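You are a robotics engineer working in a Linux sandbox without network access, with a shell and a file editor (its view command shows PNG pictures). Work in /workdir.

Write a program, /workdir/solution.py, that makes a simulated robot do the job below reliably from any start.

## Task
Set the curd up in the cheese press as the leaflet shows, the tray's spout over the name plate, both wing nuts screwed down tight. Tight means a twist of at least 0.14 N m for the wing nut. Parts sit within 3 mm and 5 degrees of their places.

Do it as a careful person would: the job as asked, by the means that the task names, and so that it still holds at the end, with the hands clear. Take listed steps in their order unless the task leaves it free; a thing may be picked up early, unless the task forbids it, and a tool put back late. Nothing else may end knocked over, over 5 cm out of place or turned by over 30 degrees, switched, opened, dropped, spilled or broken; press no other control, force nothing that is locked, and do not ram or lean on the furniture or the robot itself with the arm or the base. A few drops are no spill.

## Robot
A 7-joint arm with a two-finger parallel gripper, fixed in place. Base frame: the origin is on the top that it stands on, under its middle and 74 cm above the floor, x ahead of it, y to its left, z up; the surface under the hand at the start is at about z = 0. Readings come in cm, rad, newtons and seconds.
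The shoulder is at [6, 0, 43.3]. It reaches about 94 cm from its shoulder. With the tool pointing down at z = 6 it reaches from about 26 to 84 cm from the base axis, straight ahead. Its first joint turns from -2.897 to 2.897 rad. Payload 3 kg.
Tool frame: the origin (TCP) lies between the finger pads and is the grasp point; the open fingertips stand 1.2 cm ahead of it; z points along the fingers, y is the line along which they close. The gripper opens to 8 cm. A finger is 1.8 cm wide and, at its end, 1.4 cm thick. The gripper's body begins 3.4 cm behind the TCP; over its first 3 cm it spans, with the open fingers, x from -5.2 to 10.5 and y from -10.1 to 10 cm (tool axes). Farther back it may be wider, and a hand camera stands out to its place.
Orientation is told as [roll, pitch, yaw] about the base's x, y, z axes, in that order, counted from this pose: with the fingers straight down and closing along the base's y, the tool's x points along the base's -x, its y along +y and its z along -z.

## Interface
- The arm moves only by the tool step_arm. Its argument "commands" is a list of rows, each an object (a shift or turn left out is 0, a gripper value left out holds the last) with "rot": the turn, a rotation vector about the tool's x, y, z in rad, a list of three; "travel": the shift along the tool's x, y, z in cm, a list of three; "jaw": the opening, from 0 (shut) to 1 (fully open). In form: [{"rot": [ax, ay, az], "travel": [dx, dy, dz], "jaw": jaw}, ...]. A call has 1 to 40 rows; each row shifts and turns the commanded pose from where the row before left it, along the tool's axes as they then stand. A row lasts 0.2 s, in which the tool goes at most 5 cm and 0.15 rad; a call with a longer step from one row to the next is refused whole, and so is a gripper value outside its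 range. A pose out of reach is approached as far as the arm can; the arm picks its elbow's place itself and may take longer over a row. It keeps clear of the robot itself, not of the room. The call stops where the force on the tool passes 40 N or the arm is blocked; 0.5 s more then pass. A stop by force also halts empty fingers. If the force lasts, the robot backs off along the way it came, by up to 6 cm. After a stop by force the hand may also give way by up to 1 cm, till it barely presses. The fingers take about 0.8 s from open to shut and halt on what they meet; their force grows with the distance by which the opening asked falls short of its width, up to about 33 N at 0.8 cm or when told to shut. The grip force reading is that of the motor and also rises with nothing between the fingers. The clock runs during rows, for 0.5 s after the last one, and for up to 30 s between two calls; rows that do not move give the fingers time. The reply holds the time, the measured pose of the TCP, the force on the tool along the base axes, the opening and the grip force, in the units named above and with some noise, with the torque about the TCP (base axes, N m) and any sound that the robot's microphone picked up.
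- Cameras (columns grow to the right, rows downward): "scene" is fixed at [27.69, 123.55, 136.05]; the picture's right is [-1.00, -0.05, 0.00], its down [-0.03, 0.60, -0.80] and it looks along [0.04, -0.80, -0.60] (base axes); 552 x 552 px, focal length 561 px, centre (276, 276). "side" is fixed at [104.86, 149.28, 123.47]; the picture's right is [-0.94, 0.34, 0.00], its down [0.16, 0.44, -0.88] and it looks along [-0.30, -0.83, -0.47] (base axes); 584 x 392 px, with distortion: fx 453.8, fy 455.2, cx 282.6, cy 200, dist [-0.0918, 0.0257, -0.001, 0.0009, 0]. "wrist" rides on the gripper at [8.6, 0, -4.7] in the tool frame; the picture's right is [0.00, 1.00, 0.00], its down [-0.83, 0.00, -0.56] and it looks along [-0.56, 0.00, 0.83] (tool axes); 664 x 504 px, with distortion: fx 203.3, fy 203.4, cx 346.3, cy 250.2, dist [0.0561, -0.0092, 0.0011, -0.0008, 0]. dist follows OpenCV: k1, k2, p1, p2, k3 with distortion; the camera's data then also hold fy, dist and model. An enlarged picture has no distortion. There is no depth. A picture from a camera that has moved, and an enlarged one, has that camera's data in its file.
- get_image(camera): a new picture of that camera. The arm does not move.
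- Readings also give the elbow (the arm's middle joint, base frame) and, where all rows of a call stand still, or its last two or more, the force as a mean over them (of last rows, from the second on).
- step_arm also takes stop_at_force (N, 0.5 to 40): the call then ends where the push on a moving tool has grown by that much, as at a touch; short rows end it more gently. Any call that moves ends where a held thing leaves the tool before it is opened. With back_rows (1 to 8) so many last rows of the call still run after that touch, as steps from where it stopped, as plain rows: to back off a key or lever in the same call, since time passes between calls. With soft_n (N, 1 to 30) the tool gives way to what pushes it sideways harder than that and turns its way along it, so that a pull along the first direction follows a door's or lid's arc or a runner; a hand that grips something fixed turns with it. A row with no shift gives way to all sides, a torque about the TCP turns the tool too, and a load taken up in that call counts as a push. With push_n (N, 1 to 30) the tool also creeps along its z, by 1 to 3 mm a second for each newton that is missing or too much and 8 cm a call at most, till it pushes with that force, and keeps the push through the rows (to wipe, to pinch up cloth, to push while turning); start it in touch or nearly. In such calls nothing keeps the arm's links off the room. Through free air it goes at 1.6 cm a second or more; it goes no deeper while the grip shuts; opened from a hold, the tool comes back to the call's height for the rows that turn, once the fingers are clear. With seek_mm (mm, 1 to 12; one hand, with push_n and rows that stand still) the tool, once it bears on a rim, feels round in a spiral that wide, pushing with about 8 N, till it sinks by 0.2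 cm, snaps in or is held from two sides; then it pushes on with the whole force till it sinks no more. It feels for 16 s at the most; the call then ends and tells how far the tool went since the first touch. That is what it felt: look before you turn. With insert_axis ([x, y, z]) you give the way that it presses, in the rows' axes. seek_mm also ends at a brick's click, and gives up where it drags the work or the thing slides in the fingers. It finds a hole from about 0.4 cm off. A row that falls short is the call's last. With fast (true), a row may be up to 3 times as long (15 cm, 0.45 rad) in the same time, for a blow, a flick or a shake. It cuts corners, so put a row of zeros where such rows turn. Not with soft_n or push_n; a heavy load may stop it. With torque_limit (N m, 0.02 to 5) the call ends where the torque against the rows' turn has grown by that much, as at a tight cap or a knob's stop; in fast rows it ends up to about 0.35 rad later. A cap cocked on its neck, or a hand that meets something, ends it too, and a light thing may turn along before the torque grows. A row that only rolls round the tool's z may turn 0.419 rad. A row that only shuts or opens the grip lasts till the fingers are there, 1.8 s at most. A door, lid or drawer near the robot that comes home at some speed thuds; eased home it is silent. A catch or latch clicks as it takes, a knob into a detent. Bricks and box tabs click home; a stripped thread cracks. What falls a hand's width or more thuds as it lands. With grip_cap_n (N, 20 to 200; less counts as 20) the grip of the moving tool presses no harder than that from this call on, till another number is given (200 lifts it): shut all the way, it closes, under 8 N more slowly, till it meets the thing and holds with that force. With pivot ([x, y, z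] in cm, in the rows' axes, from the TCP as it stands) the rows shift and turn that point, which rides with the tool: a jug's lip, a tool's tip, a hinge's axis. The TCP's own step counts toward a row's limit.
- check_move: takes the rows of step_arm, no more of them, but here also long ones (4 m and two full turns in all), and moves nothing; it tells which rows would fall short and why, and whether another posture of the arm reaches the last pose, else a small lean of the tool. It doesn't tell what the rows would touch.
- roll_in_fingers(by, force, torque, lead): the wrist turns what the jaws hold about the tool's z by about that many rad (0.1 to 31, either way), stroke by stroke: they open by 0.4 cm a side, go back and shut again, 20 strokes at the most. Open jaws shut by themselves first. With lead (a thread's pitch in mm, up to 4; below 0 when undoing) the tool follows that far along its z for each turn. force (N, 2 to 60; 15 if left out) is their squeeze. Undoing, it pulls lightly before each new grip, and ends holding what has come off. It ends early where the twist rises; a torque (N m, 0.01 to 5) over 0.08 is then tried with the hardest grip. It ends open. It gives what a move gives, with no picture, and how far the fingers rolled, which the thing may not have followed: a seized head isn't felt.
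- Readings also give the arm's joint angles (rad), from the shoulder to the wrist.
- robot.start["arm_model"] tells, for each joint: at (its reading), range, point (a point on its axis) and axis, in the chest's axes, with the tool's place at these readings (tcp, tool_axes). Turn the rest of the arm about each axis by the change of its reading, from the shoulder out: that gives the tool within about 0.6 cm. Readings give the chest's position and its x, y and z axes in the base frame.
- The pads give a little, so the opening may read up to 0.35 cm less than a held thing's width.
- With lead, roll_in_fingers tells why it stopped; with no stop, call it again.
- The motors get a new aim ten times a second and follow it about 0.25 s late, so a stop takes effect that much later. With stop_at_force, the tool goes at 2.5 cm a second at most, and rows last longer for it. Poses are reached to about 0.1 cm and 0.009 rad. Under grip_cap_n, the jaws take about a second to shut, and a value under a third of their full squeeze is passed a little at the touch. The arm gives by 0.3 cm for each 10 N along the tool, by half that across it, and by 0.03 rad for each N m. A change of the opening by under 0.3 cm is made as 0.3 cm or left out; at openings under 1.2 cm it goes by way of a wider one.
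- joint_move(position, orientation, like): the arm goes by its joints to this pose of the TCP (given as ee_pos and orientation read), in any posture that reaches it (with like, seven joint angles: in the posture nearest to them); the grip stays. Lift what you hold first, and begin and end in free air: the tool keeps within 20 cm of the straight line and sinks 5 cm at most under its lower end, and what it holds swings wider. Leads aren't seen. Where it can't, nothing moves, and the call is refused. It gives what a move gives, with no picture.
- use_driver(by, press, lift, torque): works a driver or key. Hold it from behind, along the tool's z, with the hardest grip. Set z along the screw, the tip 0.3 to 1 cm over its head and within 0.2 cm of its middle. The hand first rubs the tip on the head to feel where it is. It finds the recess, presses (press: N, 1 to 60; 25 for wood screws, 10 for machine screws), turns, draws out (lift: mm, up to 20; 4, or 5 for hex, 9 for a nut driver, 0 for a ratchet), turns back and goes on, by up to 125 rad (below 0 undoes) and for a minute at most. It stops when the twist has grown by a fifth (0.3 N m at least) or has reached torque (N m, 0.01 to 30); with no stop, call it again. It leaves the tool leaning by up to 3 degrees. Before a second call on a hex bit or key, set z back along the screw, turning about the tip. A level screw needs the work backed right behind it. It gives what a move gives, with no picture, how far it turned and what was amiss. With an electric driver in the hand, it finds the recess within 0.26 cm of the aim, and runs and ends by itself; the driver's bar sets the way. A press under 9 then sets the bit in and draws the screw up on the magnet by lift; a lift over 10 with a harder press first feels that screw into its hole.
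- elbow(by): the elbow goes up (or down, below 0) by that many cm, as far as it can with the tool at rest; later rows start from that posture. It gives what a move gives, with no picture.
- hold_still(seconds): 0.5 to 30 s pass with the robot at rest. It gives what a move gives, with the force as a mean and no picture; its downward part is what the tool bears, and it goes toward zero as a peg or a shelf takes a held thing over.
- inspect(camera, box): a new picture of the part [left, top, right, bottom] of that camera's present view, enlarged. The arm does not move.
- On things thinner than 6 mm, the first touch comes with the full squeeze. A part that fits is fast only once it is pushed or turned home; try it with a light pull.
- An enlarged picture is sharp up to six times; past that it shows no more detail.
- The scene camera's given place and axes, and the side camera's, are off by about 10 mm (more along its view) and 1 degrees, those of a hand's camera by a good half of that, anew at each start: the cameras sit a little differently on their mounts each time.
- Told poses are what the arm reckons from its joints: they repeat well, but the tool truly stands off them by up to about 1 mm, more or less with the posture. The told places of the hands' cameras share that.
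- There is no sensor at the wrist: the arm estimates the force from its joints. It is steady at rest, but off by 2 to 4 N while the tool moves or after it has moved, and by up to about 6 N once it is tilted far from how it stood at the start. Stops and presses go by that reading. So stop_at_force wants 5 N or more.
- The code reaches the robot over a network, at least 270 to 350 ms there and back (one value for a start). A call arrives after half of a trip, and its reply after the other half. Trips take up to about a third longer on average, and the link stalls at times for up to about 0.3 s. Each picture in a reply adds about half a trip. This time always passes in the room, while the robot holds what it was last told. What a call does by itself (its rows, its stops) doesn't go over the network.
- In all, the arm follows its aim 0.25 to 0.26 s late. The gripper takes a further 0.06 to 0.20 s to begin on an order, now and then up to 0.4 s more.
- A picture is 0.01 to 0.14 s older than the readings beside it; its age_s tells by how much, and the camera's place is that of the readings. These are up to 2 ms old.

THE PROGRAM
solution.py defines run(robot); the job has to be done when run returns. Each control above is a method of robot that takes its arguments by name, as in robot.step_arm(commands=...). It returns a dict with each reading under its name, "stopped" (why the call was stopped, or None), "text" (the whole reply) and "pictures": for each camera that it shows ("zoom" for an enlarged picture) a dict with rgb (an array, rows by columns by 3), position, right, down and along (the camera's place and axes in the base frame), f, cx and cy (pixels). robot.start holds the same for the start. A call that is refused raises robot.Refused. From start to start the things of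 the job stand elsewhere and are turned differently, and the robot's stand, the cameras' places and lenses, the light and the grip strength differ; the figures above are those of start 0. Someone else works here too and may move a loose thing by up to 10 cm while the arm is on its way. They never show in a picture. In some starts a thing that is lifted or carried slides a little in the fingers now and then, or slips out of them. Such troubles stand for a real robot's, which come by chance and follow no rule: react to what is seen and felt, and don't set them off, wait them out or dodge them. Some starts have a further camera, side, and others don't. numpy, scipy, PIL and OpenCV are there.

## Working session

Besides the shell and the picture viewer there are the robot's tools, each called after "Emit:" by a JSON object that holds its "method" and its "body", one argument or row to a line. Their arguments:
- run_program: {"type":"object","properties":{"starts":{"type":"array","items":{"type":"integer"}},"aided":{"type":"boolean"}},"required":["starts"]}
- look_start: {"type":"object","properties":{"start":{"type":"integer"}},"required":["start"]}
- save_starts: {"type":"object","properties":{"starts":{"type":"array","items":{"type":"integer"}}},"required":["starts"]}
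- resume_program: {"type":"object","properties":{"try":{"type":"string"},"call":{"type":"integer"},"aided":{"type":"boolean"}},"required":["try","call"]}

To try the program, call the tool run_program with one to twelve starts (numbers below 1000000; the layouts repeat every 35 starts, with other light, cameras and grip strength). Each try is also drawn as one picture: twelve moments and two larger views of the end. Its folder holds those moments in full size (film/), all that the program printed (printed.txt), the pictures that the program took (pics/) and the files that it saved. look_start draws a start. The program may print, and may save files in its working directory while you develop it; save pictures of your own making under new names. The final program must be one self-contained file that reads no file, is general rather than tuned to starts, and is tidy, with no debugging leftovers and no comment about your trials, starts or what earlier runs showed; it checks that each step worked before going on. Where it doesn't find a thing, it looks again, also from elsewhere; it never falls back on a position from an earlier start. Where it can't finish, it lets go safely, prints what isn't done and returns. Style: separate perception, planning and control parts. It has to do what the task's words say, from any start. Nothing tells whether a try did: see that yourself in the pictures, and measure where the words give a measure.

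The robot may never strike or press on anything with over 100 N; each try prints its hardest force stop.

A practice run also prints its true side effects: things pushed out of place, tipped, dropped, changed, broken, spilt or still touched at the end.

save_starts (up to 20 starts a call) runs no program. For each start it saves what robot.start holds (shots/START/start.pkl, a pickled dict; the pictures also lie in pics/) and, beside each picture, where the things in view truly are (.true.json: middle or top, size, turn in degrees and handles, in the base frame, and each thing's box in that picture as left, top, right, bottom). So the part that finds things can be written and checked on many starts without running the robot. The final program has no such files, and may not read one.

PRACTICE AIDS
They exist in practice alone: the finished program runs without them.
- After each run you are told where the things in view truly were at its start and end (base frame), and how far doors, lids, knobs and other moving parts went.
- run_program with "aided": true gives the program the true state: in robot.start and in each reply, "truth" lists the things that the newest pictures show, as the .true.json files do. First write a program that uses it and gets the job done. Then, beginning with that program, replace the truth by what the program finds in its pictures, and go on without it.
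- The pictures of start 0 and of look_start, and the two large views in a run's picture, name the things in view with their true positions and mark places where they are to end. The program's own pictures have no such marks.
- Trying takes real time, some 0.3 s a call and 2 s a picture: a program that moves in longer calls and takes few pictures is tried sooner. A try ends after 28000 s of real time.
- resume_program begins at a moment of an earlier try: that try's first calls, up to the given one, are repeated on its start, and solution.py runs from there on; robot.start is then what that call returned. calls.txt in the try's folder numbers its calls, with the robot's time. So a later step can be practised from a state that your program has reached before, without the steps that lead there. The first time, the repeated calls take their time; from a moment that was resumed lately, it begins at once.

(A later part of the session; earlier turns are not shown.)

```bash
cd /workdir && cat src/g_control*
```

```text
# ======================================================================================
# Control: moving the arm and taking pictures
# ======================================================================================

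CREEP, GENTLE = 0.14, 0.45
MAX_ROWS, LEG = 40, 14


class Setback(Exception):
    """Something went otherwise than planned, and the step has to be begun anew."""


class GiveUp(Exception):
    """The job cannot be finished."""


class Arm:
    def __init__(self, robot):
        self.robot = robot
        self.lens = robot.start["pictures"]["wrist"]
        self.mount = CAMERA_IN_TOOL
        self._read(robot.start)

    def _read(self, reply):
        lean = Rotation.from_euler("xyz", reply["orientation"]).as_matrix()
        self.tool = Pose(reply["ee_pos"], lean @ FINGERS_DOWN)
        self.width, self.joints = reply["width"], np.array(reply["joint angles"])
        self.force, self.torque = np.array(reply["contact_force"]), np.array(reply["ft_torque"])
        self.grip_force = reply["gripper_force"]
        return reply.get("stopped")

    def rows(self, poses, step=4.5):
        rows, here = [], self.tool
        for pose in poses:
            for there in straight(here, pose, step, 0.14):
                rows.append({"rot": rotvec(here.R.T @ there.R).tolist(),
                             "travel": here.local(there.p).tolist()})
                here = there
        return rows

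    def send(self, rows, **options):
        """Runs the rows; tells why the arm stopped, if it did."""
        for batch in np.array_split(rows, -(-len(rows) // MAX_ROWS)):
            stopped = self._read(self.robot.step_arm(commands=list(batch), **options))
            if stopped:
                return stopped
        return None

    def follow(self, poses, step=4.5, **options):
        """Moves through the poses, and goes on after a false alarm about the grip."""
        stopped = self.send(self.rows(poses, step), **options)
        if stopped and "left the tool" in stopped and self.grips_something():
            rest = poses[int(np.argmin([self.miss(pose) for pose in poses])):]
            stopped = self.send(self.rows(rest, step), **options)
        return stopped

    def grips_something(self, least_width=0.0):
        """Whether the jaws bear on a thing, at once or after a pause."""
        for pause in (1.5, 0):
            if self.width > max(0.08, least_width) and self.grip_force > 1.0:
                return True
            if pause:
                self.wait(pause)
        return False

    def miss(self, pose):
        """How far the tool is off a pose, with a turn counted by what it does 8 cm away."""
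        twist = pose.twist_from(self.tool)
        return max(np.linalg.norm(twist[:3]), 8 * np.linalg.norm(twist[3:]))

    def settle(self, pose, within=0.045):
        for _ in range(4):
            if self.miss(pose) < within:
                break
            if self.follow([pose], 2.0):
                raise Setback("the hand met something")

    def feel(self, pose, step, force):
        """Moves straight to a pose; tells whether a touch ended the move."""
        return self.follow([pose], step, stop_at_force=force)

    def roll(self, by, pace, jaws=None, **options):
        """Rolls about the tool's z by so many rad a row, first setting the jaws if told to."""
        count = int(np.ceil(abs(by) / pace))
        first = [] if jaws is None else [{"jaw": jaws / FULL_OPENING}]
        return self.send(first + [{"rot": [0, 0, by / max(count, 1)]}] * count + [{}], **options)

    def reaches(self, poses):
        reply = self.robot.check_move(commands=self.rows(poses, 12.0)[:MAX_ROWS])
        return "fall short" not in reply["text"]

    def take_posture(self, joints):
        """Goes to other joint angles for the tool's present pose; tells whether it could."""
        lean = Rotation.from_matrix(self.tool.R @ FINGERS_DOWN).as_euler("xyz")
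        try:
            self._read(self.robot.joint_move(position=self.tool.p.tolist(),
                                             orientation=lean.tolist(), like=joints.tolist()))
        except self.robot.Refused:
            return False
        return True

    def raise_elbow(self):
        self._read(self.robot.elbow(by=20))

    def wait(self, seconds):
        self._read(self.robot.hold_still(seconds=seconds))

    def set_jaws(self, *widths):
        """Takes the jaws through some widths, and on to the last if a stop halts them."""
        rows = [{"jaw": float(np.clip(width / FULL_OPENING, 0, 1))} for width in widths] + [{}]
        if self.send(rows):
            self.send(rows[-2:])

    def seek_down(self):
        """Pressing lightly downward, feels round in a small spiral till the hand sinks."""
        self.send([{}, {}], push_n=5, seek_mm=3, insert_axis=(-self.tool.R[2]).tolist())

    def view(self, points=None, most=6.0):
        """A picture of the hand's camera, enlarged to the points if there are any."""
        if points is None:
            picture = self.robot.get_image(camera="wrist")["pictures"]["wrist"]
        else:
            whole = View(self.lens, np.zeros(3), self.width)
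            whole.eye = self.tool @ self.mount
            pixels = whole.project(points).clip(0, whole.size)
            low, high = pixels.min(0), pixels.max(0)
            size = whole.size / np.clip(min(whole.size / np.maximum(high - low, 1)), 1, most)
            corner = np.clip((low + high - size) / 2, 0, whole.size - size)
            frame = [float(v) for v in (*corner, *(corner + size))]
            picture = self.robot.inspect(camera="wrist", box=frame)["pictures"]["zoom"]
        return View(picture, self.tool.p, self.width, self.mount)


def around(place, radius):
    return place + radius * np.vstack([np.eye(3), -np.eye(3)])


def padded(body, margin):
    """The body's corners, moved out from its middle by a margin."""
    return body.corners + margin * unit(body.corners - body.middle)


class Rover:
    """Takes the hand about the scene, clear of what is known to stand there, and looks."""

    def __init__(self, robot):
        self.arm, self.kinematics = Arm(robot), Kinematics(robot.start)
        self.scene = self.planner = self.held = None
        self.grip_width, self.setbacks = 0.0, 0
        self.grey = np.zeros(3)

    def travel(self, target, *then):
        """Goes to a target; if it can't, that is ruled out, with the poses meant to follow it."""
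        arm = self.arm
        if target is None:
            raise Setback("no free pose was found for the hand")
        for _ in range(3):
            if self.go_along(self.planner.route(arm.tool, target, arm.width, self.held)):
                return
            higher = arm.tool.shifted(Z * np.clip(40 - arm.tool.p[2], 0, 7))
            arm.follow([self.kinematics.within_span(higher, FULL_FOLD, FULL_STRETCH)])
        self.planner.unreached += [target, *then]
        raise Setback("the arm fell short of a pose")

    def go_along(self, route):
        """Follows a route leg by leg; where the arm falls short, backs off and tells False."""
        arm, way = self.arm, [self.arm.tool] + route
        top = 1 + [np.allclose(pose.R, route[-1].R) for pose in route].index(True)
        legs = np.array_split(np.arange(1, top + 1), -(-top // LEG)) + [range(top + 1, len(way))]
        for leg in filter(len, legs):
            self.mend_posture()
            if leg[0] > top:
                self.clear_forearm(way[-1])
            if arm.follow([way[k] for k in leg]):
                self.check_hold()
                raise Setback("the hand was stopped on its way")
            if arm.miss(way[leg[-1]]) > 0.5:
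                reached = int(np.argmin([arm.miss(pose) for pose in way[:leg[-1] + 1]]))
                arm.follow(way[max(reached - 4, 0):max(reached, 1)][::-1])
                return False
        if self.mend_posture():
            arm.settle(way[-1], 0.1)
        return True

    def clear_forearm(self, target):
        """Before the hand sinks to a target, mends a posture that would foul something there."""
        arm = self.arm
        for rise in (0, 6, 6):
            if self.planner.link_room(arm.joints[None], target.p - arm.tool.p)[0] > 0.3:
                break
            if rise:
                arm.follow([arm.tool.shifted(rise * Z)])
            self.mend_posture(0.1)

    def mend_posture(self, within=0.35):
        """Brings back an elbow that has drifted aside; tells whether the arm had to move."""
        arm, kinematics = self.arm, self.kinematics
        (ideal,), (strain,) = kinematics.solve([arm.tool])
        if np.abs(arm.joints - ideal).max() < within:
            return False
        clear = self.planner.keeps_clear(arm.width, self.held, 2.5)
        if (np.isfinite(strain) and clear(kinematics.sweep(arm.joints, ideal))
                and arm.take_posture(ideal)):
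            return True
        if kinematics.elbow_height(ideal) - kinematics.elbow_height(arm.joints) > 0.5:
            arm.raise_elbow()
            return True
        return False

    def still_holds(self):
        if self.held and not self.arm.grips_something(0.6 * self.grip_width):
            self.held = None
        return self.held is not None

    def check_hold(self):
        if self.held and not self.still_holds():
            raise Setback("the part has slipped from the fingers")

    def look(self, points=None, most=6.0):
        view = self.arm.view(points, most)
        if self.scene:
            screens = self.scene.screens + self.scene.loose
            if self.held:
                screens.append(self.held.placed(view.tool @ self.held.pose))
            view.balance(self.scene.board, screens, self.grey)
            self.grey = view.grey
        return view

    def look_from(self, points, distance, frame=None, **wishes):
        """Goes to a viewpoint for the points and takes a picture of them, or of a frame."""
        self.travel(self.planner.viewpoint(points, distance, self.arm.tool, **wishes))
        return self.look(points if frame is None else frame)

    def look_from_two_sides(self, points, distance, frame, slant):
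        first = self.look_from(points, distance, frame, slant=slant)
        sight = unit(points.mean(0) - first.eye.p)
        return [first, self.look_from(points, distance, frame, slant=slant, earlier=[sight])]

    def overview(self, azimuth):
        radial = turn(Z * azimuth)[:, 0]
        pose = Pose(np.r_[self.kinematics.shoulder[:2], 48] + 43 * radial,
                    tool_axes(azimuth, 15 * DEG))
        if self.scene:
            self.travel(pose)
        else:
            self.arm.follow(arched(self.kinematics, self.arm.tool, pose, 40))
        return self.look()

    def calibrate(self):
        """(support, pose) of the camera on the hand: from a wide picture, then from close-ups."""
        arm = self.arm
        arm.set_jaws(FULL_OPENING)
        arm.mount = CAMERA_IN_TOOL
        arm.mount = camera_mount([self.look(arm.tool([(0, -8, 0), (0, 8, 0)]), 1.3)] * 2, 1.5)[1]
        fingers = [Body(open_fingers_shape([side]), arm.tool) for side in SIDES]
        return camera_mount([self.look(padded(finger, 0.8), 5.5) for finger in fingers], 0.4)

    def find_press(self):
        """Looks round for the press, and sets the scene up by it."""
        ahead, mount = self.kinematics.polar(self.arm.tool)[0], (0.0, None)
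        for tries, aside in enumerate((0, 35, -35, 70, -70, 15, -15)):
            overview = self.overview(np.clip(ahead + aside * DEG, -2.2, 2.2))
            if mount[0] < 0.8:
                mount = best([mount, self.calibrate()])
            self.arm.mount = mount[1] or CAMERA_IN_TOOL
            overview.eye = overview.tool @ self.arm.mount
            score, press = best(press_near(overview, place) for place in press_candidates(overview))
            if press:
                score, press = press_near(self.look(padded(press, 5)), press.pose.p)
            if score > SURE and mount[0] > 0.8 - 0.07 * tries:
                break
        else:
            raise GiveUp("the press was not found")
        if press.pose.local(np.zeros(3))[1] > 0:
            press = press.turned(turn(Z * np.pi))
        self.set_scene(press, overview)
        self.check_name_plate(overview)
        return overview

    def set_scene(self, press, overview):
        self.scene = Scene(press)
        self.planner = Planner(self.kinematics, self.scene)
        overview.balance(self.scene.board, self.scene.screens, self.grey)
        self.grey = overview.grey
        self.scene.note_surroundings(overview, [])

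    def check_name_plate(self, overview):
        """Makes sure of the side on which the name plate is, and turns the scene if need be."""
        press, yellow = self.scene.press, np.zeros(2)
        for side, slant in itertools.product(SIDES, (0.5,)):
            sight = unit(press.pose.R @ (0, -side * np.tan(slant), -1))
            view = self.look_from(press.pose([(x, 0, z) for x in (-12, 12) for z in (2, 18)]), 30,
                                  padded(press, 3), slant=slant, towards=sight)
            score, press = refit(press, [view], (0.6, 0.25), slack(1, 0.05, 0.1, 3))
            yellow = np.maximum(yellow, name_plate_sides(press, view))
            if abs(yellow[0] - yellow[1]) > 0.08:
                break
        if yellow[1] > yellow[0]:
            self.set_scene(press.turned(turn(Z * np.pi)), overview)
        else:
            self.scene.press = press

    def measure_press(self):
        """Fixes the press's pose from two sides; seeks it afresh if it has been moved."""
        scene = self.scene
        press = scene.press
        for least in (1.2 * SURE, 0.9 * SURE):
            points = press.pose([(x, y, 5) for x in (-8, 8) for y in (-6, 6)])
            views = self.look_from_two_sides(points, 27, padded(press, 2.5), 0.35)
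            score, press = press_again(press, views, scene.stack)
            if score > least:
                scene.press = press
                return scene.update()
            view = self.look_from(points, 40, padded(press, 12))
            score, found = best(press_near(view, place) for place in press_candidates(view))
            if score > 0.7 * SURE:
                askew = found.pose.R[:, 0] @ press.pose.R[:, 0] < 0
                press = found.turned(turn(Z * np.pi * askew))
        raise Setback("the press is not where it was")

    def survey(self, overview=None, spread=1.0, slant=0.0):
        """Pictures the board and the table round it tile by tile, and notes what lies there."""
        scene, views = self.scene, []
        for x, y in ((-26, -14), (-26, 10), (0, 10), (26, 10), (26, -14), (0, -14)):
            centre = np.array([x * spread, y * spread, 1])
            inner, frame = (scene.board.pose([centre + (a * wide, b * 0.88 * wide, 0)
                                              for a in SIDES for b in SIDES])
                            for wide in (8, 17 * spread))
            try:
                views.append(self.look_from(inner, 38, frame, slant=slant))
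            except Setback as setback:
                print("A tile was left out:", setback)
        if overview:
            scene.note_surroundings(overview, views)
        scene.note_loose_parts(views)

    def examine(self, rough):
        """A close look from two sides at a part noted earlier: (the part, the views)."""
        scene, kind = self.scene, rough.kind
        screens = scene.screens + scene.others(rough)
        part, views, sights = rough, [], []
        for _ in range(3):
            views.append(self.look_from(
                around(part.middle + 0.3 * Z, min(0.5 * kind.shape.reach, 0.6 * kind.shape.middle[2])),
                15 + 1.3 * kind.shape.reach, padded(part, 2.0), slant=0.45, earlier=sights))
            sights.append(unit(part.middle - views[-1].eye.p))
            score, found = locate(kind, part.middle, views[-2:], scene.ground, screens, len(views) > 1)
            if score < 0.5 * SURE:
                break
            part = found
            if len(views) > 1 and all(likeness(part, [view], screens, give=0.15) > 0.9 * SURE
                                      for view in views[-2:]):
                scene.loose = scene.others(rough) + [part]
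                return part, views[-2:]
        scene.false_leads.append(rough)
        scene.loose = scene.others(rough)
        raise Setback(f"the {kind.name} is not where it was noted")
```

```bash
cd /workdir && cat src/f_plan*
```

```text
# ======================================================================================
# Planning: where to look from, how to take a part and where to put it
# ======================================================================================

HAND_POINTS = surface_points(hand_solids(), 1.1)
FINGER_POINTS = surface_points(finger_solids(0.0)[3:], 0.45)
WRIST_RANGE = np.vstack([radius * yaws(32)[:, 0] for radius in (8, 12)]) - FLANGE_BACK * Z
EASY = 6.0
STEEPEST = np.cos(66 * DEG)
STARTING_TURN = 112 * DEG


def finger_points(opening):
    right = FINGER_POINTS + Y * opening / 2
    return np.vstack([right, right * (1, -1, 1)])


def carried(poses, points):
    """The points, given in the tool's axes, at each of the tool's poses."""
    places, frames = np.array([p.p for p in poses]), np.array([p.R for p in poses])
    return points @ frames.transpose(0, 2, 1) + places[:, None]


def crowding(room):
    """The cost of having only so many cm of room."""
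    return np.where(room > 0.1, 0.3 / np.clip(room, 0.1, 1.5) - 0.2, np.inf)


def alike(part):
    """Poses at which the part would look the same; round parts are taken by steps."""
    pose = part.pose
    if not part.kind.turns and abs(pose.axis[2]) < 0.9999:
        level = unit(np.cross(Z, pose.axis))
        pose = Pose(pose.p, np.array([np.cross(level, pose.axis), level, pose.axis]).T)
    ends = [pose] + [pose @ Pose(2 * part.shape.middle, turn(Y * np.pi))] * part.kind.reversible
    return [end @ Pose(R=R) for end in ends for R in yaws(part.kind.turns or 24)]


def pinches(part):
    """Grips that suit a part just as it lies, for when none of its own can be had."""
    points = part.pose(surface_points(part.shape.solids, 0.07 * part.shape.reach)) - part.middle
    found = []
    for heading, tilt, roll in itertools.product(range(0, 360, 15), (-25, 0, 25, 45), (-15, 0, 15)):
        R = tool_axes(heading * DEG, tilt * DEG) @ turn(X * roll * DEG)
        local = points @ R
        for x, depth in itertools.product((-0.7, 0, 0.7), (0.4, 0.8, 1.2, 1.6)):
            q = local + (x, 0, depth)
            inset = np.minimum(0.85 - np.abs(q[:, 0]), np.minimum(q[:, 2] + 0.45, 1.15 - q[:, 2]))
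            touched, firm = q[inset > 0], q[inset > 0.2]
            if len(firm) < 8:
                continue
            ends = [firm[s * firm[:, 1] > (s * firm[:, 1]).max() - 0.1].mean(0) for s in SIDES]
            width, skew = np.ptp(touched[:, 1]), angle(ends[1] - ends[0], Y)
            edgy = width - np.ptp(firm[:, 1])
            centre = (touched[:, 1].max() + touched[:, 1].min()) / 2
            passing = np.abs(q[np.abs(q[:, 0]) < 1.1, 1] - centre).max() - width / 2
            if 0.3 < width < 7.4 and skew < 0.4 and edgy < 0.3 and passing < 0.45:
                tool = Pose(part.middle - R @ (x, -centre, depth), R)
                found.append(Grip(part.pose.inv() @ tool, width,
                                  3 * skew + 3 * edgy + abs(x) + depth, False))
    return found


def tip_grips(nut):
    """Level grips across the wing tips of a lying nut, which rests on its hub and one tip."""
    along, corners = unit(nut.pose.axis * (1, 1, 0)), nut.corners
    across = corners @ np.cross(Z, along)
    tips, found = corners[[across.argmin(), across.argmax()]], []
    for flip, tilt, gap in itertools.product((0, np.pi), range(-25, 66, 5), (0.09, 0.2)):
        R = tool_axes(np.arctan2(along[1], along[0]) + flip, tilt * DEG)
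        level = corners[:, 2].min() + gap - (FINGER_POINTS @ R[2]).min()
        places = np.r_[tips.mean(0)[:2], level] + np.arange(-1, 1, 0.04)[:, None] * along
        x, _, z = np.abs((tips - places[:, None]) @ R - 0.36 * Z).T
        inset = np.minimum(np.minimum(0.89 - x, 0.83 - z), (1.48 - x - z) * 0.7).min(0)
        if inset.max() > 0.12:
            found.append(Grip(nut.pose.inv() @ Pose(places[inset.argmax()], R), np.ptp(across),
                              12 * max(0.0, 0.3 - inset.max()), False))
    return found


def plumb(pose, other):
    """Whether a pose lies straight over or under another."""
    return np.abs(pose.twist_from(other)) @ (1, 1, 0, 10, 10, 10) < 0.6


def turned_about(place, pose, by):
    """The pose, turned about the upright line through a place."""
    return Pose(place, turn(Z * by)) @ pose.shifted(-place)


def seat_of(step, press):
    return press.pose @ Pose([step.side * POST_X, 0, step.kind.seat])


def sits_in_place(step, part, press):
    """Whether a part, as it was seen, sits on its seat.

    One that a post or a bore guides can be at the right height nowhere else, and it may rock
    there till the springs bear on it.
    """
    kind, seat = step.kind, seat_of(step, press)
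    off, turned = part.pose.p - seat.p, heading(seat.R.T @ part.pose.R)
    low, high = (-1.0, 0.6) if kind is NUT_KIND else (-0.5, 0.5)
    aside, lean = {TRAY_KIND: (0.4, 3.5), CURD_KIND: (0.3, 4.5), MOULD_KIND: (0.4, 4.5),
                   FOLLOWER_KIND: (0.6, 4.5), BLOCK_KIND: (0.6, 6)}.get(kind, (0.7, 10))
    if kind in (TRAY_KIND, CROSSBAR_KIND) and np.cos(kind.turns * turned) < np.cos(
            kind.turns * 5 * DEG):
        return False
    return (np.linalg.norm(off[:2]) < aside and low < off[2] < high
            and angle(part.pose.axis, Z) < lean * DEG)


@dataclasses.dataclass
class Choice:
    """A pose for the tool with its cost, and the pose that the part then has."""
    cost: float = np.inf
    tool: Pose = None
    part: Pose = None
    grip: Grip = None


@dataclasses.dataclass
class Transfer:
    """A way to take a part and put it down: on its seat, or on the board to be taken anew."""
    cost: float = np.inf
    pick: Choice = None
    put: Choice = None
    to_seat: bool = False

    def __bool__(self):
        return self.pick is not None


def cheapest(choices, further_cost, limit=np.inf):
    """The choice that costs least once further_cost is added, if any costs under limit."""
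    choices, found = sorted(choices, key=lambda choice: choice.cost), Choice()
    for k in range(0, len(choices), 48):
        batch = [c for c in choices[k:k + 48] if c.cost < min(limit, found.cost - 0.15)]
        if not batch:
            break
        for choice, extra in zip(batch, further_cost([c.tool for c in batch])):
            if choice.cost + extra < min(limit, found.cost):
                found = dataclasses.replace(choice, cost=choice.cost + extra)
    return found


def summed(*costs):
    """A cost of poses that asks each later cost only for the poses still possible."""
    def total(poses):
        sums = np.zeros(len(poses))
        for cost in costs:
            possible = np.flatnonzero(np.isfinite(sums))
            if len(possible):
                sums[possible] += cost([poses[i] for i in possible])
        return sums
    return total


class Planner:
    def __init__(self, kinematics, scene):
        self.kinematics, self.scene = kinematics, scene
        self.unreached = []

    def link_room(self, joints, shift=0.0):
        """How far the forearm keeps from everything, for rows of joint angles."""
        scene, balls = self.scene, self.kinematics.link_balls(joints) + shift
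        tall = [body for body in [scene.press, *scene.leaflets, *scene.loose]
                if body.corners[:, 2].max() > 4]
        return np.min([balls[..., 2] - scene.ground.under(balls).clip(0, 5)]
                      + [body.distance(balls) for body in tall], axis=(0, 2)) - LINK_RADIUS

    def posture_cost(self, poses):
        joints, cost = self.kinematics.solve(poses)
        for other in self.unreached:
            apart = np.abs([p.twist_from(other) for p in poses]) / (2, 2, 2, 0.2, 0.2, 0.2)
            cost[apart.max(1) < 1] = np.inf
        return cost + crowding(0.5 * (self.link_room(joints) - 0.5))

    def way_out(self, tool):
        """Straight up within the fingers' plane; along the fingers where the stand overhangs."""
        column = tool(finger_points(6.0))[:, None] + np.arange(0, 12, 3)[:, None] * Z
        if self.scene.stand.distance(column).min() < 0.7:
            return -tool.axis
        return unit(Z - tool.R[:, 1] * tool.R[2, 1])

    def hand_cost(self, bodies, held=()):
        """The cost of tool poses among some bodies, for fingers that close round what is held."""
        scene = self.scene
        for_fingers = scene.standing.with_bodies(bodies)
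        for_hand = for_fingers.with_bodies([scene.stand, *held])

        def cost(opening, width):
            def fingers(poses):
                points = carried(poses, finger_points(opening))
                shut = for_fingers.gaps(carried(poses, finger_points(width)))[0]
                room = np.minimum(for_fingers.clearance(points), scene.stand.distance(points).min(1))
                return crowding(room * (shut > 0.03)) + in_cloth(points)

            def hand(poses):
                points = carried(poses, HAND_POINTS)
                room = for_hand.clearance(points)
                return np.where(room < 0.24, np.inf, crowding(room - 0.35).clip(0, 7)) + in_cloth(points)

            return summed(fingers, hand, self.posture_cost)

        def in_cloth(points):
            return (scene.cloth.under(points) - points[..., 2]).max(1).clip(0) ** 2

        return cost

    def viewpoint(self, points, distance, now, slant=0.0, earlier=(), towards=None):
        """A tool pose from which the camera sees the points, slant away from straight down.

        Its line of sight differs from the earlier ones, and is near towards if that is given.
        """
        target, choices = points.mean(0), []
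        azimuth = self.kinematics.polar(Pose(target))[0]
        for yaw, tilt, aside in itertools.product(range(-90, 181, 30), (-15, 0, 12, 24), (8, 20, 32)):
            R = tool_axes(azimuth + yaw * DEG, tilt * DEG)
            sight = R @ turn(Y * -aside * DEG) @ Z
            cost = (4 * (angle(sight, -Z) - slant) ** 2
                    + sum(4 * max(0, 0.7 - angle(sight, other)) for other in earlier)
                    + (0 if towards is None else 6 * angle(sight, towards) ** 2)
                    + 0.12 * np.linalg.norm(rotvec(R @ now.R.T)))
            for scale in (1.0, 1.25, 1.6):
                place = target - scale * distance * sight - R @ CAMERA_IN_TOOL.p
                choices.append(Choice(cost + 1.5 * (scale - 1), Pose(place, R)))
        relief = self.scene.everything()
        hand = np.vstack([HAND_POINTS[::2], finger_points(FULL_OPENING)[::2]])
        screens = [body for body in self.scene.screens + self.scene.loose
                   if np.linalg.norm(body.middle - target) > 2]

        def room(poses):
            return np.where(relief.gaps(carried(poses, hand))[-1] > 2.5, 0, np.inf)

        def hidden(poses):
            eyes = np.repeat(carried(poses, CAMERA_IN_TOOL.p[None]), len(points), 1).reshape(-1, 3)
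            covered = [body.hides(np.tile(points, (len(poses), 1)), eyes) for body in screens]
            return 4 * np.any(covered, axis=0).reshape(len(poses), -1).mean(1)

        return cheapest(choices, summed(room, hidden, self.posture_cost)).tool

    def keeps_clear(self, opening, held, over):
        """A test of whether the hand, and what it holds, passes so far over everything."""
        points = np.vstack([HAND_POINTS[::2], finger_points(opening)[::3]]
                           + ([held.pose(held.shape.skin)] if held else []))
        relief = self.scene.everything()
        return lambda poses: all((relief.gaps(carried(poses[k:k + 20], points))[-1] > over).all()
                                 for k in range(0, len(poses), 20))

    def route(self, start, end, opening, held=None):
        """The lowest arch from start to end that keeps clear of everything, else the highest.

        The wrist gets room all round the tool, as the elbow may drift on the way.
        """
        clear = self.keeps_clear(opening, held, 1.0)
        for fold, height in itertools.product((WRIST_SPAN[0], FULL_FOLD),
                                              np.arange(min(start.p[2], end.p[2], 47), 48, 2.5)):
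            poses = arched(self.kinematics, start, end, height, fold)
            between = [p for a, b in zip([start] + poses, poses) for p in straight(a, b, 1.5, 0.12)
                       if not (plumb(p, start) or plumb(p, end))]
            if not between or (self.scene.standing.gaps(carried(between, WRIST_RANGE))[-1].min()
                               > LINK_RADIUS and clear(between)):
                break
        return poses

    def insertion(self, step, grip, cost=None, limit=np.inf):
        """The best pose in which to let a part go over its seat."""
        kind, seat = step.kind, seat_of(step, self.scene.press)
        cost = cost or self.hand_cost(self.scene.loose)
        count = kind.turns if kind in (TRAY_KIND, CROSSBAR_KIND) else 24
        choices = [Choice(1.2 * drop, pose @ grip.tool, pose, grip)
                   for drop in {0, kind.drop / 2, kind.drop} for R in yaws(count)
                   for pose in [seat @ Pose(drop * Z, R)]]
        if not step.side:
            choices = [c for c in choices if c.tool(CAMERA_IN_TOOL.p)[2] > c.part.p[2] + 1]

        def from_over_posts(poses):
            return self.kinematics.solve([p.shifted(POST_TOP * Z) for p in poses])[1].clip(0, 3)

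        def turning_on(poses):
            spare = self.kinematics.high[6] - self.kinematics.solve(poses)[0][:, 6]
            return np.where(spare > STARTING_TURN + 0.45, 0, np.inf) + self.posture_cost(
                [turned_about(seat.p, pose, -STARTING_TURN) for pose in poses])

        further = {TRAY_KIND: [from_over_posts], NUT_KIND: [turning_on]}.get(kind, [])
        return cheapest(choices, summed(cost(grip.release, grip.width), *further), limit)

    def free_spots(self, part, relief):
        """Some places on the board with room for the part, the roomiest and handiest first."""
        spots = self.scene.board.pose(np.mgrid[-30:31:2.0, -16:13:2.0, BOARD_TOP:2].reshape(3, -1).T)
        radii = np.arange(0.0, 13, 0.75)
        rise = relief.under(spots[:, None, None] + radii[:, None, None] * yaws(32)[:, 0]) - BOARD_TOP
        flat, free = (np.where(blocked.any(2), radii[:, None].T, 13).min(1)
                      for blocked in (np.abs(rise) > 0.2, rise > 0.2))
        radius = np.linalg.norm(spots[:, :2] - self.kinematics.shoulder[:2], axis=1)
        merit = (free + np.minimum(flat, 5) - 0.25 * np.abs(radius - 47)
                 - 0.04 * np.linalg.norm(spots - part.middle, axis=1))
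        long = part.kind is CROSSBAR_KIND
        chosen = []
        for k in np.argsort(-merit):
            if (flat[k] > (2 if long else min(part.shape.reach, 6) + 0.7)
                    and all(np.linalg.norm(spots[k] - other) > 5 for other in chosen)):
                chosen.append(spots[k])
        return chosen[:12 if long else 4]

    def putting_aside(self, part, bodies):
        """A planner of where to let a part go on the board: upright, or in some attitude."""
        relief = self.scene.standing.with_bodies([self.scene.stand, *bodies])
        spots, cost = self.free_spots(part, relief), self.hand_cost(bodies)
        outline = part.shape.skin[::3] * 1.05

        def attitudes_for(grip):
            closing, most = grip.tool.R[:, 1], part.kind.settles * DEG
            for base in (np.eye(3), swing(closing, unit(closing * (1, 1, 0)))):
                for lean in np.unique(np.linspace(-most, most, 9)):
                    R = turn(base @ closing * lean) @ base
                    if angle(R[:, 2], Z) <= most + 0.01:
                        yield 1.5 * (angle(R[:, 2], Z) / max(most, 0.1)) ** 2, R

        def plan(grip, attitude=None, limit=np.inf, turns=yaws(12)):
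            choices = []
            for price, R in attitudes_for(grip) if attitude is None else [(0.0, attitude)]:
                if (R @ grip.tool.R)[2, 2] > -STEEPEST or price > limit:
                    continue
                height = 0.06 - (part.shape.corners @ R[2]).min()
                poses = [Pose(spot + height * Z, yaw) @ Pose(R=R) for spot in spots
                         for yaw in self.scene.board.pose.R @ turns]
                levels = relief.under(carried(poses, outline)) if poses else []
                choices += [Choice(price + 0.1 * (k // 12), pose @ grip.tool, pose, grip)
                            for k, (pose, level) in enumerate(zip(poses, levels))
                            if level.max() < BOARD_TOP + 0.2 and level.mean() > 0.9 * BOARD_TOP]
            return cheapest(choices, cost(grip.release, grip.width), limit)

        return plan

    def best_transfer(self, part, grips, poses, putting, limit=np.inf):
        """The transfer with the grip that serves both taking and putting best."""
        options = []
        for grip in grips:
            frames = [(pose, pose.R @ grip.tool.R) for pose in poses]
            choices = [Choice(grip.cost + 0.6 * (1 + R[2, 2]) + 5 * R[2, 1] ** 2,
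                              pose @ grip.tool, pose, grip)
                       for pose, R in frames if R[2, 2] < -STEEPEST and abs(R[2, 1]) < 0.45]
            options += [choices] * bool(choices)
        cost, found = self.hand_cost(self.scene.others(part), [part]), Transfer()
        for choices in sorted(options, key=lambda choices: min(c.cost for c in choices)):
            grip, room = choices[0].grip, min(limit, found.cost - 0.2)
            pick = cheapest(choices, cost(grip.opening, grip.width), room)
            put = putting(pick, room - pick.cost) if pick.tool else Choice()
            if put.tool:
                found = Transfer(pick.cost + put.cost, pick, put)
        return found

    def direct(self, part, step):
        cost = self.hand_cost(self.scene.others(part))
        found = self.best_transfer(part, [g for g in part.kind.grips if g.final], alike(part),
                                   lambda pick, limit: self.insertion(step, pick.grip, cost, limit))
        return dataclasses.replace(found, to_seat=True)

    def standing_up(self, part, limit=np.inf):
        """The transfer that stands a part upright on a free spot."""
        plan = self.putting_aside(part, self.scene.others(part))

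        def upright(pick, most):
            return plan(pick.grip, None, most)

        found = self.best_transfer(part, part.kind.grips, alike(part), upright, limit)
        if part.kind is NUT_KIND and abs(part.pose.axis[2]) < 0.6:
            found = self.best_transfer(part, tip_grips(part), [part.pose], upright,
                                       min(limit, found.cost)) or found
        return found

    def relocation(self, part, easy, limit=np.inf):
        """The transfer that brings a part to a free spot: upright if it can, else as it lies."""
        plan, found = self.putting_aside(part, self.scene.others(part)), self.standing_up(part, limit)

        def as_it_lies(pick, most):
            return plan(pick.grip, pick.part.R, most)

        if found.cost > easy:
            found = self.best_transfer(part, part.kind.grips, alike(part), as_it_lies,
                                       min(limit, found.cost) - 3.5) or found
        if not found and limit == np.inf:
            found = self.best_transfer(part, pinches(part), [part.pose], as_it_lies)
        return found

    def laying_down(self, part, grip, upright, avoided=()):
        """Where to let a held part go: upright, or else so that it is easily stood up later."""
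        plan = self.putting_aside(part, [*self.scene.loose, *avoided])
        found = plan(grip) if upright else Choice()
        if found.tool:
            return found
        attitude = part.pose.R
        if part.kind is NUT_KIND and part.pose.axis[2] < -0.9:
            attitude = turn(attitude[:, 0] * 30 * DEG) @ attitude
        for put in sorted((plan(grip, attitude, turns=R[None]) for R in yaws(12)),
                          key=lambda put: put.cost):
            if put.cost < found.cost > 0.8 * EASY:
                later = self.standing_up(Part(part.kind, put.part), min(found.cost, 2 * EASY)).cost
                if put.cost + min(later, 2 * EASY) < found.cost:
                    found = dataclasses.replace(put, cost=put.cost + min(later, 2 * EASY))
        return found if found.tool else plan(grip, FINGERS_DOWN @ grip.tool.R.T)

    def transfer(self, part, step, moves=0):
        """How to take a part: straight to its seat, or first to a spot where it lies better.

        The more moves it has had already, the more awkward a grip may be.
        """
        easy, direct = EASY * (1 + moves), self.direct(part, step)
        if direct.cost < easy:
            return direct
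        return self.relocation(part, easy, direct.cost - 3) or direct

    def among(self, loose):
        """A planner for the same scene with only these parts lying about."""
        scene = copy.copy(self.scene)
        scene.loose = loose
        return Planner(self.kinematics, scene)

    def in_the_way(self, part, step):
        """The neighbours that bar the way in which a part could otherwise be taken."""
        pick = self.among([part]).transfer(part, step).pick

        def bars(other):
            cost = self.among([other]).hand_cost([other], [part])
            return np.isinf(cost(pick.grip.opening, pick.grip.width)([pick.tool])[0])

        return [other for other in self.scene.others(part) if pick and bars(other)]
```

```bash
cd /workdir && cat src/h_job* src/h_screw* 
```

```text
# ======================================================================================
# Control: handling the parts
# ======================================================================================

HOVER_GAP = 2.2
SOFT_SQUEEZE = 0.85
NUDGES = [(0, 0), (0, 0), (0.17, 0), (-0.17, 0), (0, 0.17), (0, -0.17), (0.33, 0), (-0.33, 0)]


class Handler(Rover):
    def hover_over(self, part, tool, opening):
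        """The pose from which the fingers go straight to a grip, with their tips over the part."""
        out = self.planner.way_out(tool)
        depth = (part.corners @ out).max() - (tool(finger_points(opening)) @ out).min()
        return self.kinematics.within_span(tool.shifted(out * max(depth + 2, 4)), 0, FULL_STRETCH)

    def pick_up(self, kind, pick, views):
        """Takes a part as planned; tells False if a last look showed it lying otherwise."""
        arm, scene, grip = self.arm, self.scene, pick.grip
        part = Part(kind, pick.part)
        others = scene.others(part)
        hover = self.hover_over(part, pick.tool, grip.opening)
        arm.set_jaws(grip.opening)
        self.travel(hover, pick.tool)
        if not arm.reaches([pick.tool]):
            self.planner.unreached.append(pick.tool)
            return False
        view, screens = self.look(padded(part, 1.5)), scene.screens + others
        seen = sharpened(part, [view, *views], scene.ground, screens, 0.25)[1]
        seen = fit(seen, [view], narrowing(0.2), slack(0.2, 0.01, 0.1, 1), screens)
        if likeness(seen, [view], screens, 0.4) < 0.6 * SURE:
            raise Setback(f"the {part.kind.name} has gone from under the hand")
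        shift = (seen.pose @ grip.tool).twist_from(pick.tool)
        if abs(shift[2]) > 0.25 or np.linalg.norm(shift[:2]) > 0.5 or angle(seen.pose.axis,
                                                                            part.pose.axis) > 0.14:
            scene.loose = others + [seen]
            views.append(view)
            return False
        shift *= (1, 1, 0, 0, 0, 1)
        tool, hover = pick.tool.nudged(shift), hover.nudged(shift)
        arm.settle(hover, 0.1)
        out = unit(hover.p - tool.p)
        touched = arm.feel(tool.shifted(0.6 * out), GENTLE, 7) or arm.feel(tool, CREEP, 6)
        if touched and (arm.tool.p - tool.p) @ out > 0.3:
            arm.follow([hover], 1.0)
            self.planner.unreached.append(pick.tool)
            raise Setback(f"the fingers met something on their way to the {part.kind.name}")
        if not self.close_on(kind, grip.width):
            arm.set_jaws(grip.opening)
            arm.follow([hover], 1.0)
            raise Setback(f"the fingers did not close on the {kind.name} as they should")
        scene.loose, self.held = others, part.placed(grip.tool.inv())
        if kind.soft and abs(grip.tool.R[1, 1]) > 0.9:
            self.held.shape = Squashed(kind.shape, (arm.width + 0.05) / grip.width)
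        if arm.feel(tool.shifted(out), GENTLE, 15) or arm.follow([hover], 1.2):
            self.let_go(grip)
            raise Setback(f"the {kind.name} was not lifted")
        self.look_in_hand()
        return True

    def close_on(self, kind, width):
        """Shuts the fingers on a part; tells whether they hold what they should.

        A soft part gets a single order, as the jaws begin each order with a hard push.
        """
        arm = self.arm
        if kind.soft:
            arm.send([{"jaw": (width - SOFT_SQUEEZE) / FULL_OPENING}, {}, {}, {}])
        else:
            arm.set_jaws(0.0)
        self.grip_width = arm.width
        return arm.grip_force > 2 if kind.soft else -0.45 < arm.width - width < 0.35

    def look_in_hand(self, beside=np.zeros((0, 3))):
        """Notes how the held part sits between the pads now, and gives the view."""
        self.check_hold()
        expected = self.held.placed(self.arm.tool @ self.held.pose)
        view = self.look(np.vstack([padded(expected, 1.0), beside]))
        score, part = in_hand(expected.placed(view.tool @ self.held.pose), view)
        if score > 0.3:
            self.held = part.placed(view.tool.inv() @ part.pose)
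        return view

    @property
    def grip(self):
        squash = SOFT_SQUEEZE * self.held.kind.soft
        return Grip(self.held.pose.inv(), self.arm.width + squash, 0.0, True)

    def let_go(self, grip):
        """Opens the fingers and draws them away; gives the part as it was when let go."""
        arm = self.arm
        part = self.held.placed(arm.tool @ self.held.pose)
        arm.set_jaws(grip.release)
        self.held = None
        arm.follow([self.hover_over(part, arm.tool, grip.release)], 1.2)
        return part

    def put_aside(self, upright, avoided=()):
        """Sets the held part down on a free spot of the board."""
        arm, grip = self.arm, self.grip
        part = self.held.placed(arm.tool @ self.held.pose)
        put = self.planner.laying_down(part, grip, upright, avoided)
        self.travel(put.tool and put.tool.shifted(3 * Z), put.tool)
        self.look_in_hand()
        lowest = (put.tool @ self.held.pose)(part.shape.corners)[:, 2].min()
        tool = put.tool.shifted(Z * max(BOARD_TOP + 0.06 - lowest, -0.1))
        arm.feel(tool.shifted(0.7 * Z), GENTLE, 6) or arm.feel(tool, CREEP, 6)
        part = self.let_go(grip)
        self.scene.loose.append(part)
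        return part

    def guide_for(self, step):
        """The body by which a step's part is lined up, and how far a fit may move it."""
        scene = self.scene
        top = scene.press.pose @ Pose([step.side * POST_X, 0, POST_TOP])
        if step.side or step.kind is CROSSBAR_KIND:
            return Body(POST_TIP if step.side else POST_PAIR, top), slack(0.2, 0.015, 0.1, 0.15)
        below = {FOLLOWER_KIND: MOULD_KIND, BLOCK_KIND: FOLLOWER_KIND}.get(step.kind)
        if below:
            return next(p for p in scene.stack if p.kind is below), slack(0.2, 0.03, 0.3, 1)
        return scene.press, slack(0.1, 0.02, 0.05, 0.4)

    def sight_seat(self, step):
        """With the part in hand over its seat, measures both; gives the seat's pose."""
        guide, leeway = self.guide_for(step)
        seat = seat_of(step, self.scene.press)
        view = self.look_in_hand(padded(guide, 0.7) if guide.shape is not POST_TIP
                                 else around(guide.pose.p - 0.7 * Z, 1.3))
        screens = [self.held.placed(view.tool @ self.held.pose)] + [
            body for body in self.scene.stack if body.shape is not guide.shape]
        shifts = [0 * X] + [0.2 * R[0] for R in yaws(6)] * (guide.shape in (POST_TIP, POST_PAIR))
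        score, seen = best(refit(guide.placed(guide.pose.shifted(shift)), [view], (0.4, 0.15),
                                 leeway, screens, 0.15) for shift in shifts)
        if score < max(0.2, 0.45 - 0.08 * self.setbacks):
            raise Setback("the seat is not seen where it was")
        if guide.shape is PRESS:
            self.scene.press = seen
        place = seen.pose.p
        if isinstance(guide, Part):
            # This guide has play itself: the aim leans toward the bed's middle and draws it there.
            place = place + np.clip((seat.p - place) / 2, -0.08, 0.08)
        return Pose(np.r_[place[:2], seat.p[2]],
                    seen.pose.R if guide.shape in (PRESS, POST_PAIR) else seat.R)

    def squared_to(self, seat):
        """The tool's pose that has the held part upright on a seat, turned as little as may be."""
        kind, R = self.held.kind, self.arm.tool.R @ self.held.pose.R
        if kind in (TRAY_KIND, CROSSBAR_KIND):
            R = max(seat.R @ yaws(kind.turns), key=lambda other: np.sum(other * R))
        return Pose(seat.p, swing(R[:, 2], Z) @ R) @ self.held.pose.inv()

    def insert(self, step):
        """Brings the held part down its guide onto its seat, and lets it go."""
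        for _ in range(3):
            put = self.planner.insertion(step, self.grip)
            if not put.tool:
                break
            if self.seat_from(step, put):
                return self.let_go(self.grip)
            self.planner.unreached.append(put.tool)
        raise Setback(f"the {step.kind.name} does not go onto its seat")

    def seat_from(self, step, put):
        """Tries to seat the held part with the hand as planned; tells whether it sits."""
        arm, kind = self.arm, step.kind
        entry, drop = kind.entry - kind.seat, put.part.p[2] - seat_of(step, self.scene.press).p[2]
        to_lookout = Z * (entry + HOVER_GAP)
        if kind is CROSSBAR_KIND:
            to_lookout = to_lookout - 5.0 * self.scene.press.pose.R[:, 1]
        self.travel(put.tool.shifted(to_lookout - drop * Z), put.tool)
        for tries, nudge in enumerate(NUDGES):
            tool = self.squared_to(self.sight_seat(step))
            if arm.miss(tool.shifted(to_lookout)) > 0.35:
                arm.settle(tool.shifted(to_lookout), 0.1)
                tool = self.squared_to(self.sight_seat(step))
            across = unit(tool.R[:, 1] * (1, 1, 0))
            aim = tool.shifted(nudge[0] * np.cross(Z, across) + nudge[1] * across)
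            arm.settle(aim.shifted(Z * to_lookout[2]), 0.5)
            if self.lower(aim, entry, drop) and (kind is not NUT_KIND or self.start_thread()):
                return True
            height = arm.tool.p[2] - tool.p[2]
            arm.follow([arm.tool.shifted(Z * (to_lookout[2] - height))], 1.0)
            arm.settle(tool.shifted(to_lookout), 0.3)
            if tries and height > entry + 0.8:
                break
        return False

    def lower(self, tool, entry, drop):
        """Lowers the hand to drop over a pose, past a guide's entry; tells if it got there."""
        arm, kind = self.arm, self.held.kind
        enough = drop + kind.proud

        def height():
            return arm.tool.p[2] - tool.p[2]

        def sink(goal, step, force):
            """A touch that comes twice at one height is real, and the way past it is felt for."""
            while height() > enough or goal < drop:
                before = height()
                if before < goal or not arm.feel(arm.tool.shifted((goal - before) * Z), step, force):
                    break
                if height() < enough or not self.still_holds():
                    return False
                if height() > before - 0.08:
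                    if height() > kind.seeks_below:
                        return False
                    arm.seek_down()
                    if height() > before - 0.25 or height() < enough:
                        return False
            return True

        def level():
            """A crossbar that rests on a post swings between the pads, with no force to tell."""
            if kind is CROSSBAR_KIND:
                self.look_in_hand()
            return kind is not CROSSBAR_KIND or angle(arm.tool.R @ self.held.pose.axis, Z) < 2 * DEG

        if not arm.feel(tool.shifted((entry + 0.6) * Z), GENTLE, 6):
            arm.settle(tool.shifted((entry + 0.6) * Z))
            if entry - drop < 1.3 or (sink(entry - 0.6, CREEP, 6) and level()
                                      and sink(drop + 0.6, GENTLE, 8)):
                sink(drop - 0.08, CREEP, 6)
        self.check_hold()
        return height() < enough

    def start_thread(self):
        """Turns the held nut on the post's tip, and tells whether a light pull finds it fast."""
        arm, nut = self.arm, self.arm.tool(self.held.pose.p)
        arm.follow([turned_about(nut, arm.tool, -by) for by in np.linspace(0, STARTING_TURN, 15)[1:]],
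                   push_n=5, torque_limit=0.7)
        fast = arm.feel(arm.tool.shifted(0.6 * Z), CREEP, 7)
        return bool(fast) and self.still_holds()

    def look_at_seat(self, step, rotation):
        """(likeness, part, views) for what shows on a step's seat, from two sides."""
        scene, kind = self.scene, step.kind
        ideal = Part(kind, Pose(seat_of(step, scene.press).p, swing(rotation[:, 2], Z) @ rotation))
        views = self.look_from_two_sides(around(ideal.middle + kind.shape.middle[2] * Z, 0.4),
                                         12 + 1.2 * kind.shape.reach, padded(ideal, 1.2), 0.5)
        starts = [ideal.placed(ideal.pose.shifted(rise * Z)) for rise in (0, 0.3, 1.2)]
        if kind is NUT_KIND:
            starts = [ideal.placed(ideal.pose.shifted(rise * Z)).turned(R)
                      for rise in (0, -0.5) for R in yaws(8, np.pi)]
        _, seen = best(refit(start, views, (0.5, 0.25, 0.12), slack(0.3, 0.2, 3, 8), scene.screens, 0.2)
                       for start in starts)
        if kind is TRAY_KIND:
            seen = by_its_spout(seen, views, scene.screens)[1]
        return likeness(seen, views, scene.screens, 0.2, give=0.1), seen, views

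    def check_seat(self, step, rotation, least=0.25):
        """Notes the part that shows on a seat as seated, or as loose; gives it and the views."""
        score, part, views = self.look_at_seat(step, rotation)
        if score < least:
            raise Setback(f"no {step.kind.name} is seen on its seat")
        if not sits_in_place(step, part, self.scene.press):
            self.measure_press()
        if sits_in_place(step, part, self.scene.press):
            self.scene.note_seated(step, part)
        else:
            self.scene.loose = self.scene.others(part) + [part]
        return part, views


# ======================================================================================
# Control: screwing the wing nuts down
# ======================================================================================

STROKE, WING_LAG = 210 * DEG, 40 * DEG
ROUND_HUB, CLEAR_OF_WINGS, OVER_NUT = 1.95, 5.2, 1.85
NEAR_WASHER = WASHER_KIND.seat + 0.5 + 0.27
FAST, SLOW, INCH = 0.41, 0.08, 0.035
# The twist is read to about 0.15 N m, so the aim lies well over the 0.14 N m that is asked.
TIGHT = 0.55
BEARING = 5.0


class Screwer(Handler):
    """Turns a nut half a turn a stroke: the pads stand loosely round its hub and push its wings."""

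    def nut_on(self, step):
        return Part(NUT_KIND, self.scene.press.pose @ self.scene.seated[step])

    def stroke_pose(self, nut, left):
        """The tool on a nut, with so much of the stroke still before it."""
        kinematics = self.kinematics
        yaw = (kinematics.polar(nut.pose)[0] - (kinematics.low[6] + kinematics.high[6]) / 2
               - STROKE / 2 + left)
        return Pose(nut.pose.p + OVER_NUT * Z, tool_axes(yaw))

    def stroke_left(self, nut):
        left = heading(self.arm.tool.R) - heading(self.stroke_pose(nut, 0).R)
        return (left + 1) % (2 * np.pi) - 1

    def measure_nut(self, step):
        """With the open fingers round a nut, looks at it from both ends of a stroke."""
        arm, nut, views = self.arm, self.nut_on(step), []
        for left in sorted((0.0, STROKE), key=lambda left: abs(left - self.stroke_left(nut))):
            arm.roll(self.stroke_left(nut) - left, FAST, CLEAR_OF_WINGS)
            views.append(self.look(padded(nut, 0.9)))
        score, seen = best(refit(nut.turned(R), views, (0.4,), slack(0.3, 0.3, 0.3, 15), (), 0.4)
                           for R in yaws(8, np.pi))
        if score < 0.4:
            raise Setback("the wing nut is not seen on its post")
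        self.scene.note_seated(step, seen)

    def reach_round_nut(self, step):
        tool = self.stroke_pose(self.nut_on(step), 0.0)
        self.arm.set_jaws(CLEAR_OF_WINGS)
        self.travel(tool.shifted(3 * Z))
        if self.arm.feel(tool, GENTLE, 7):
            raise Setback("the fingers met something beside the wing nut")
        self.measure_nut(step)

    def stroke(self, step, pace):
        """One stroke; tells whether it ended with the nut tight.

        Wings that resist force the pads apart, so the grip force tells a real twist from noise.
        """
        arm, nut = self.arm, self.nut_on(step)
        wings = heading(nut.pose.R) - heading(self.stroke_pose(nut, 0).R)
        to_turn = (wings - WING_LAG - 0.2) % np.pi + 0.2
        left = min(to_turn + WING_LAG, STROKE)
        arm.roll(self.stroke_left(nut) - left, FAST, CLEAR_OF_WINGS)
        arm.settle(self.stroke_pose(nut, left), 0.09)
        idle, jaws, tight = arm.torque[2], ROUND_HUB, False
        for _ in range(20):
            bearing = arm.grip_force > BEARING and jaws is None
            arm.roll(INCH if bearing else left, pace, jaws, torque_limit=0.3 if pace < FAST else 0.6)
            left, jaws = self.stroke_left(nut), None
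            tight = arm.grip_force > 2 * BEARING and arm.torque[2] - idle > TIGHT
            if tight or left < (-0.2 if arm.grip_force > BEARING else 0.05):
                break
        arm.set_jaws(CLEAR_OF_WINGS)
        turned = max(0.0, to_turn - left)
        self.scene.seated[step] = self.scene.press.pose.inv() @ Pose(
            nut.pose.p - Z * turned / (2 * np.pi) * THREAD_PITCH, turn(-Z * turned) @ nut.pose.R)
        return tight

    def leave_nut(self):
        self.arm.set_jaws(CLEAR_OF_WINGS)
        self.arm.follow([self.arm.tool.shifted(4 * Z)], 1.5)

    def run_down(self, step):
        """Spins a nut down till it is about to bear on its washer."""
        self.reach_round_nut(step)
        while self.scene.seated[step].p[2] > NEAR_WASHER:
            before = self.scene.seated[step].p[2]
            for _ in range(5):
                if self.scene.seated[step].p[2] > NEAR_WASHER and self.stroke(step, FAST):
                    return self.leave_nut()
            expected = self.scene.seated[step].p[2]
            self.measure_nut(step)
            if before - expected > 0.2 > 2 * (before - self.scene.seated[step].p[2]):
                raise Setback("the wing nut does not follow the thread")
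        return self.leave_nut()

    def tighten(self, step):
        self.reach_round_nut(step)
        if not any(self.stroke(step, SLOW) for _ in range(12)):
            raise Setback("the wing nut does not come tight")
        self.measure_nut(step)
        self.leave_nut()
```

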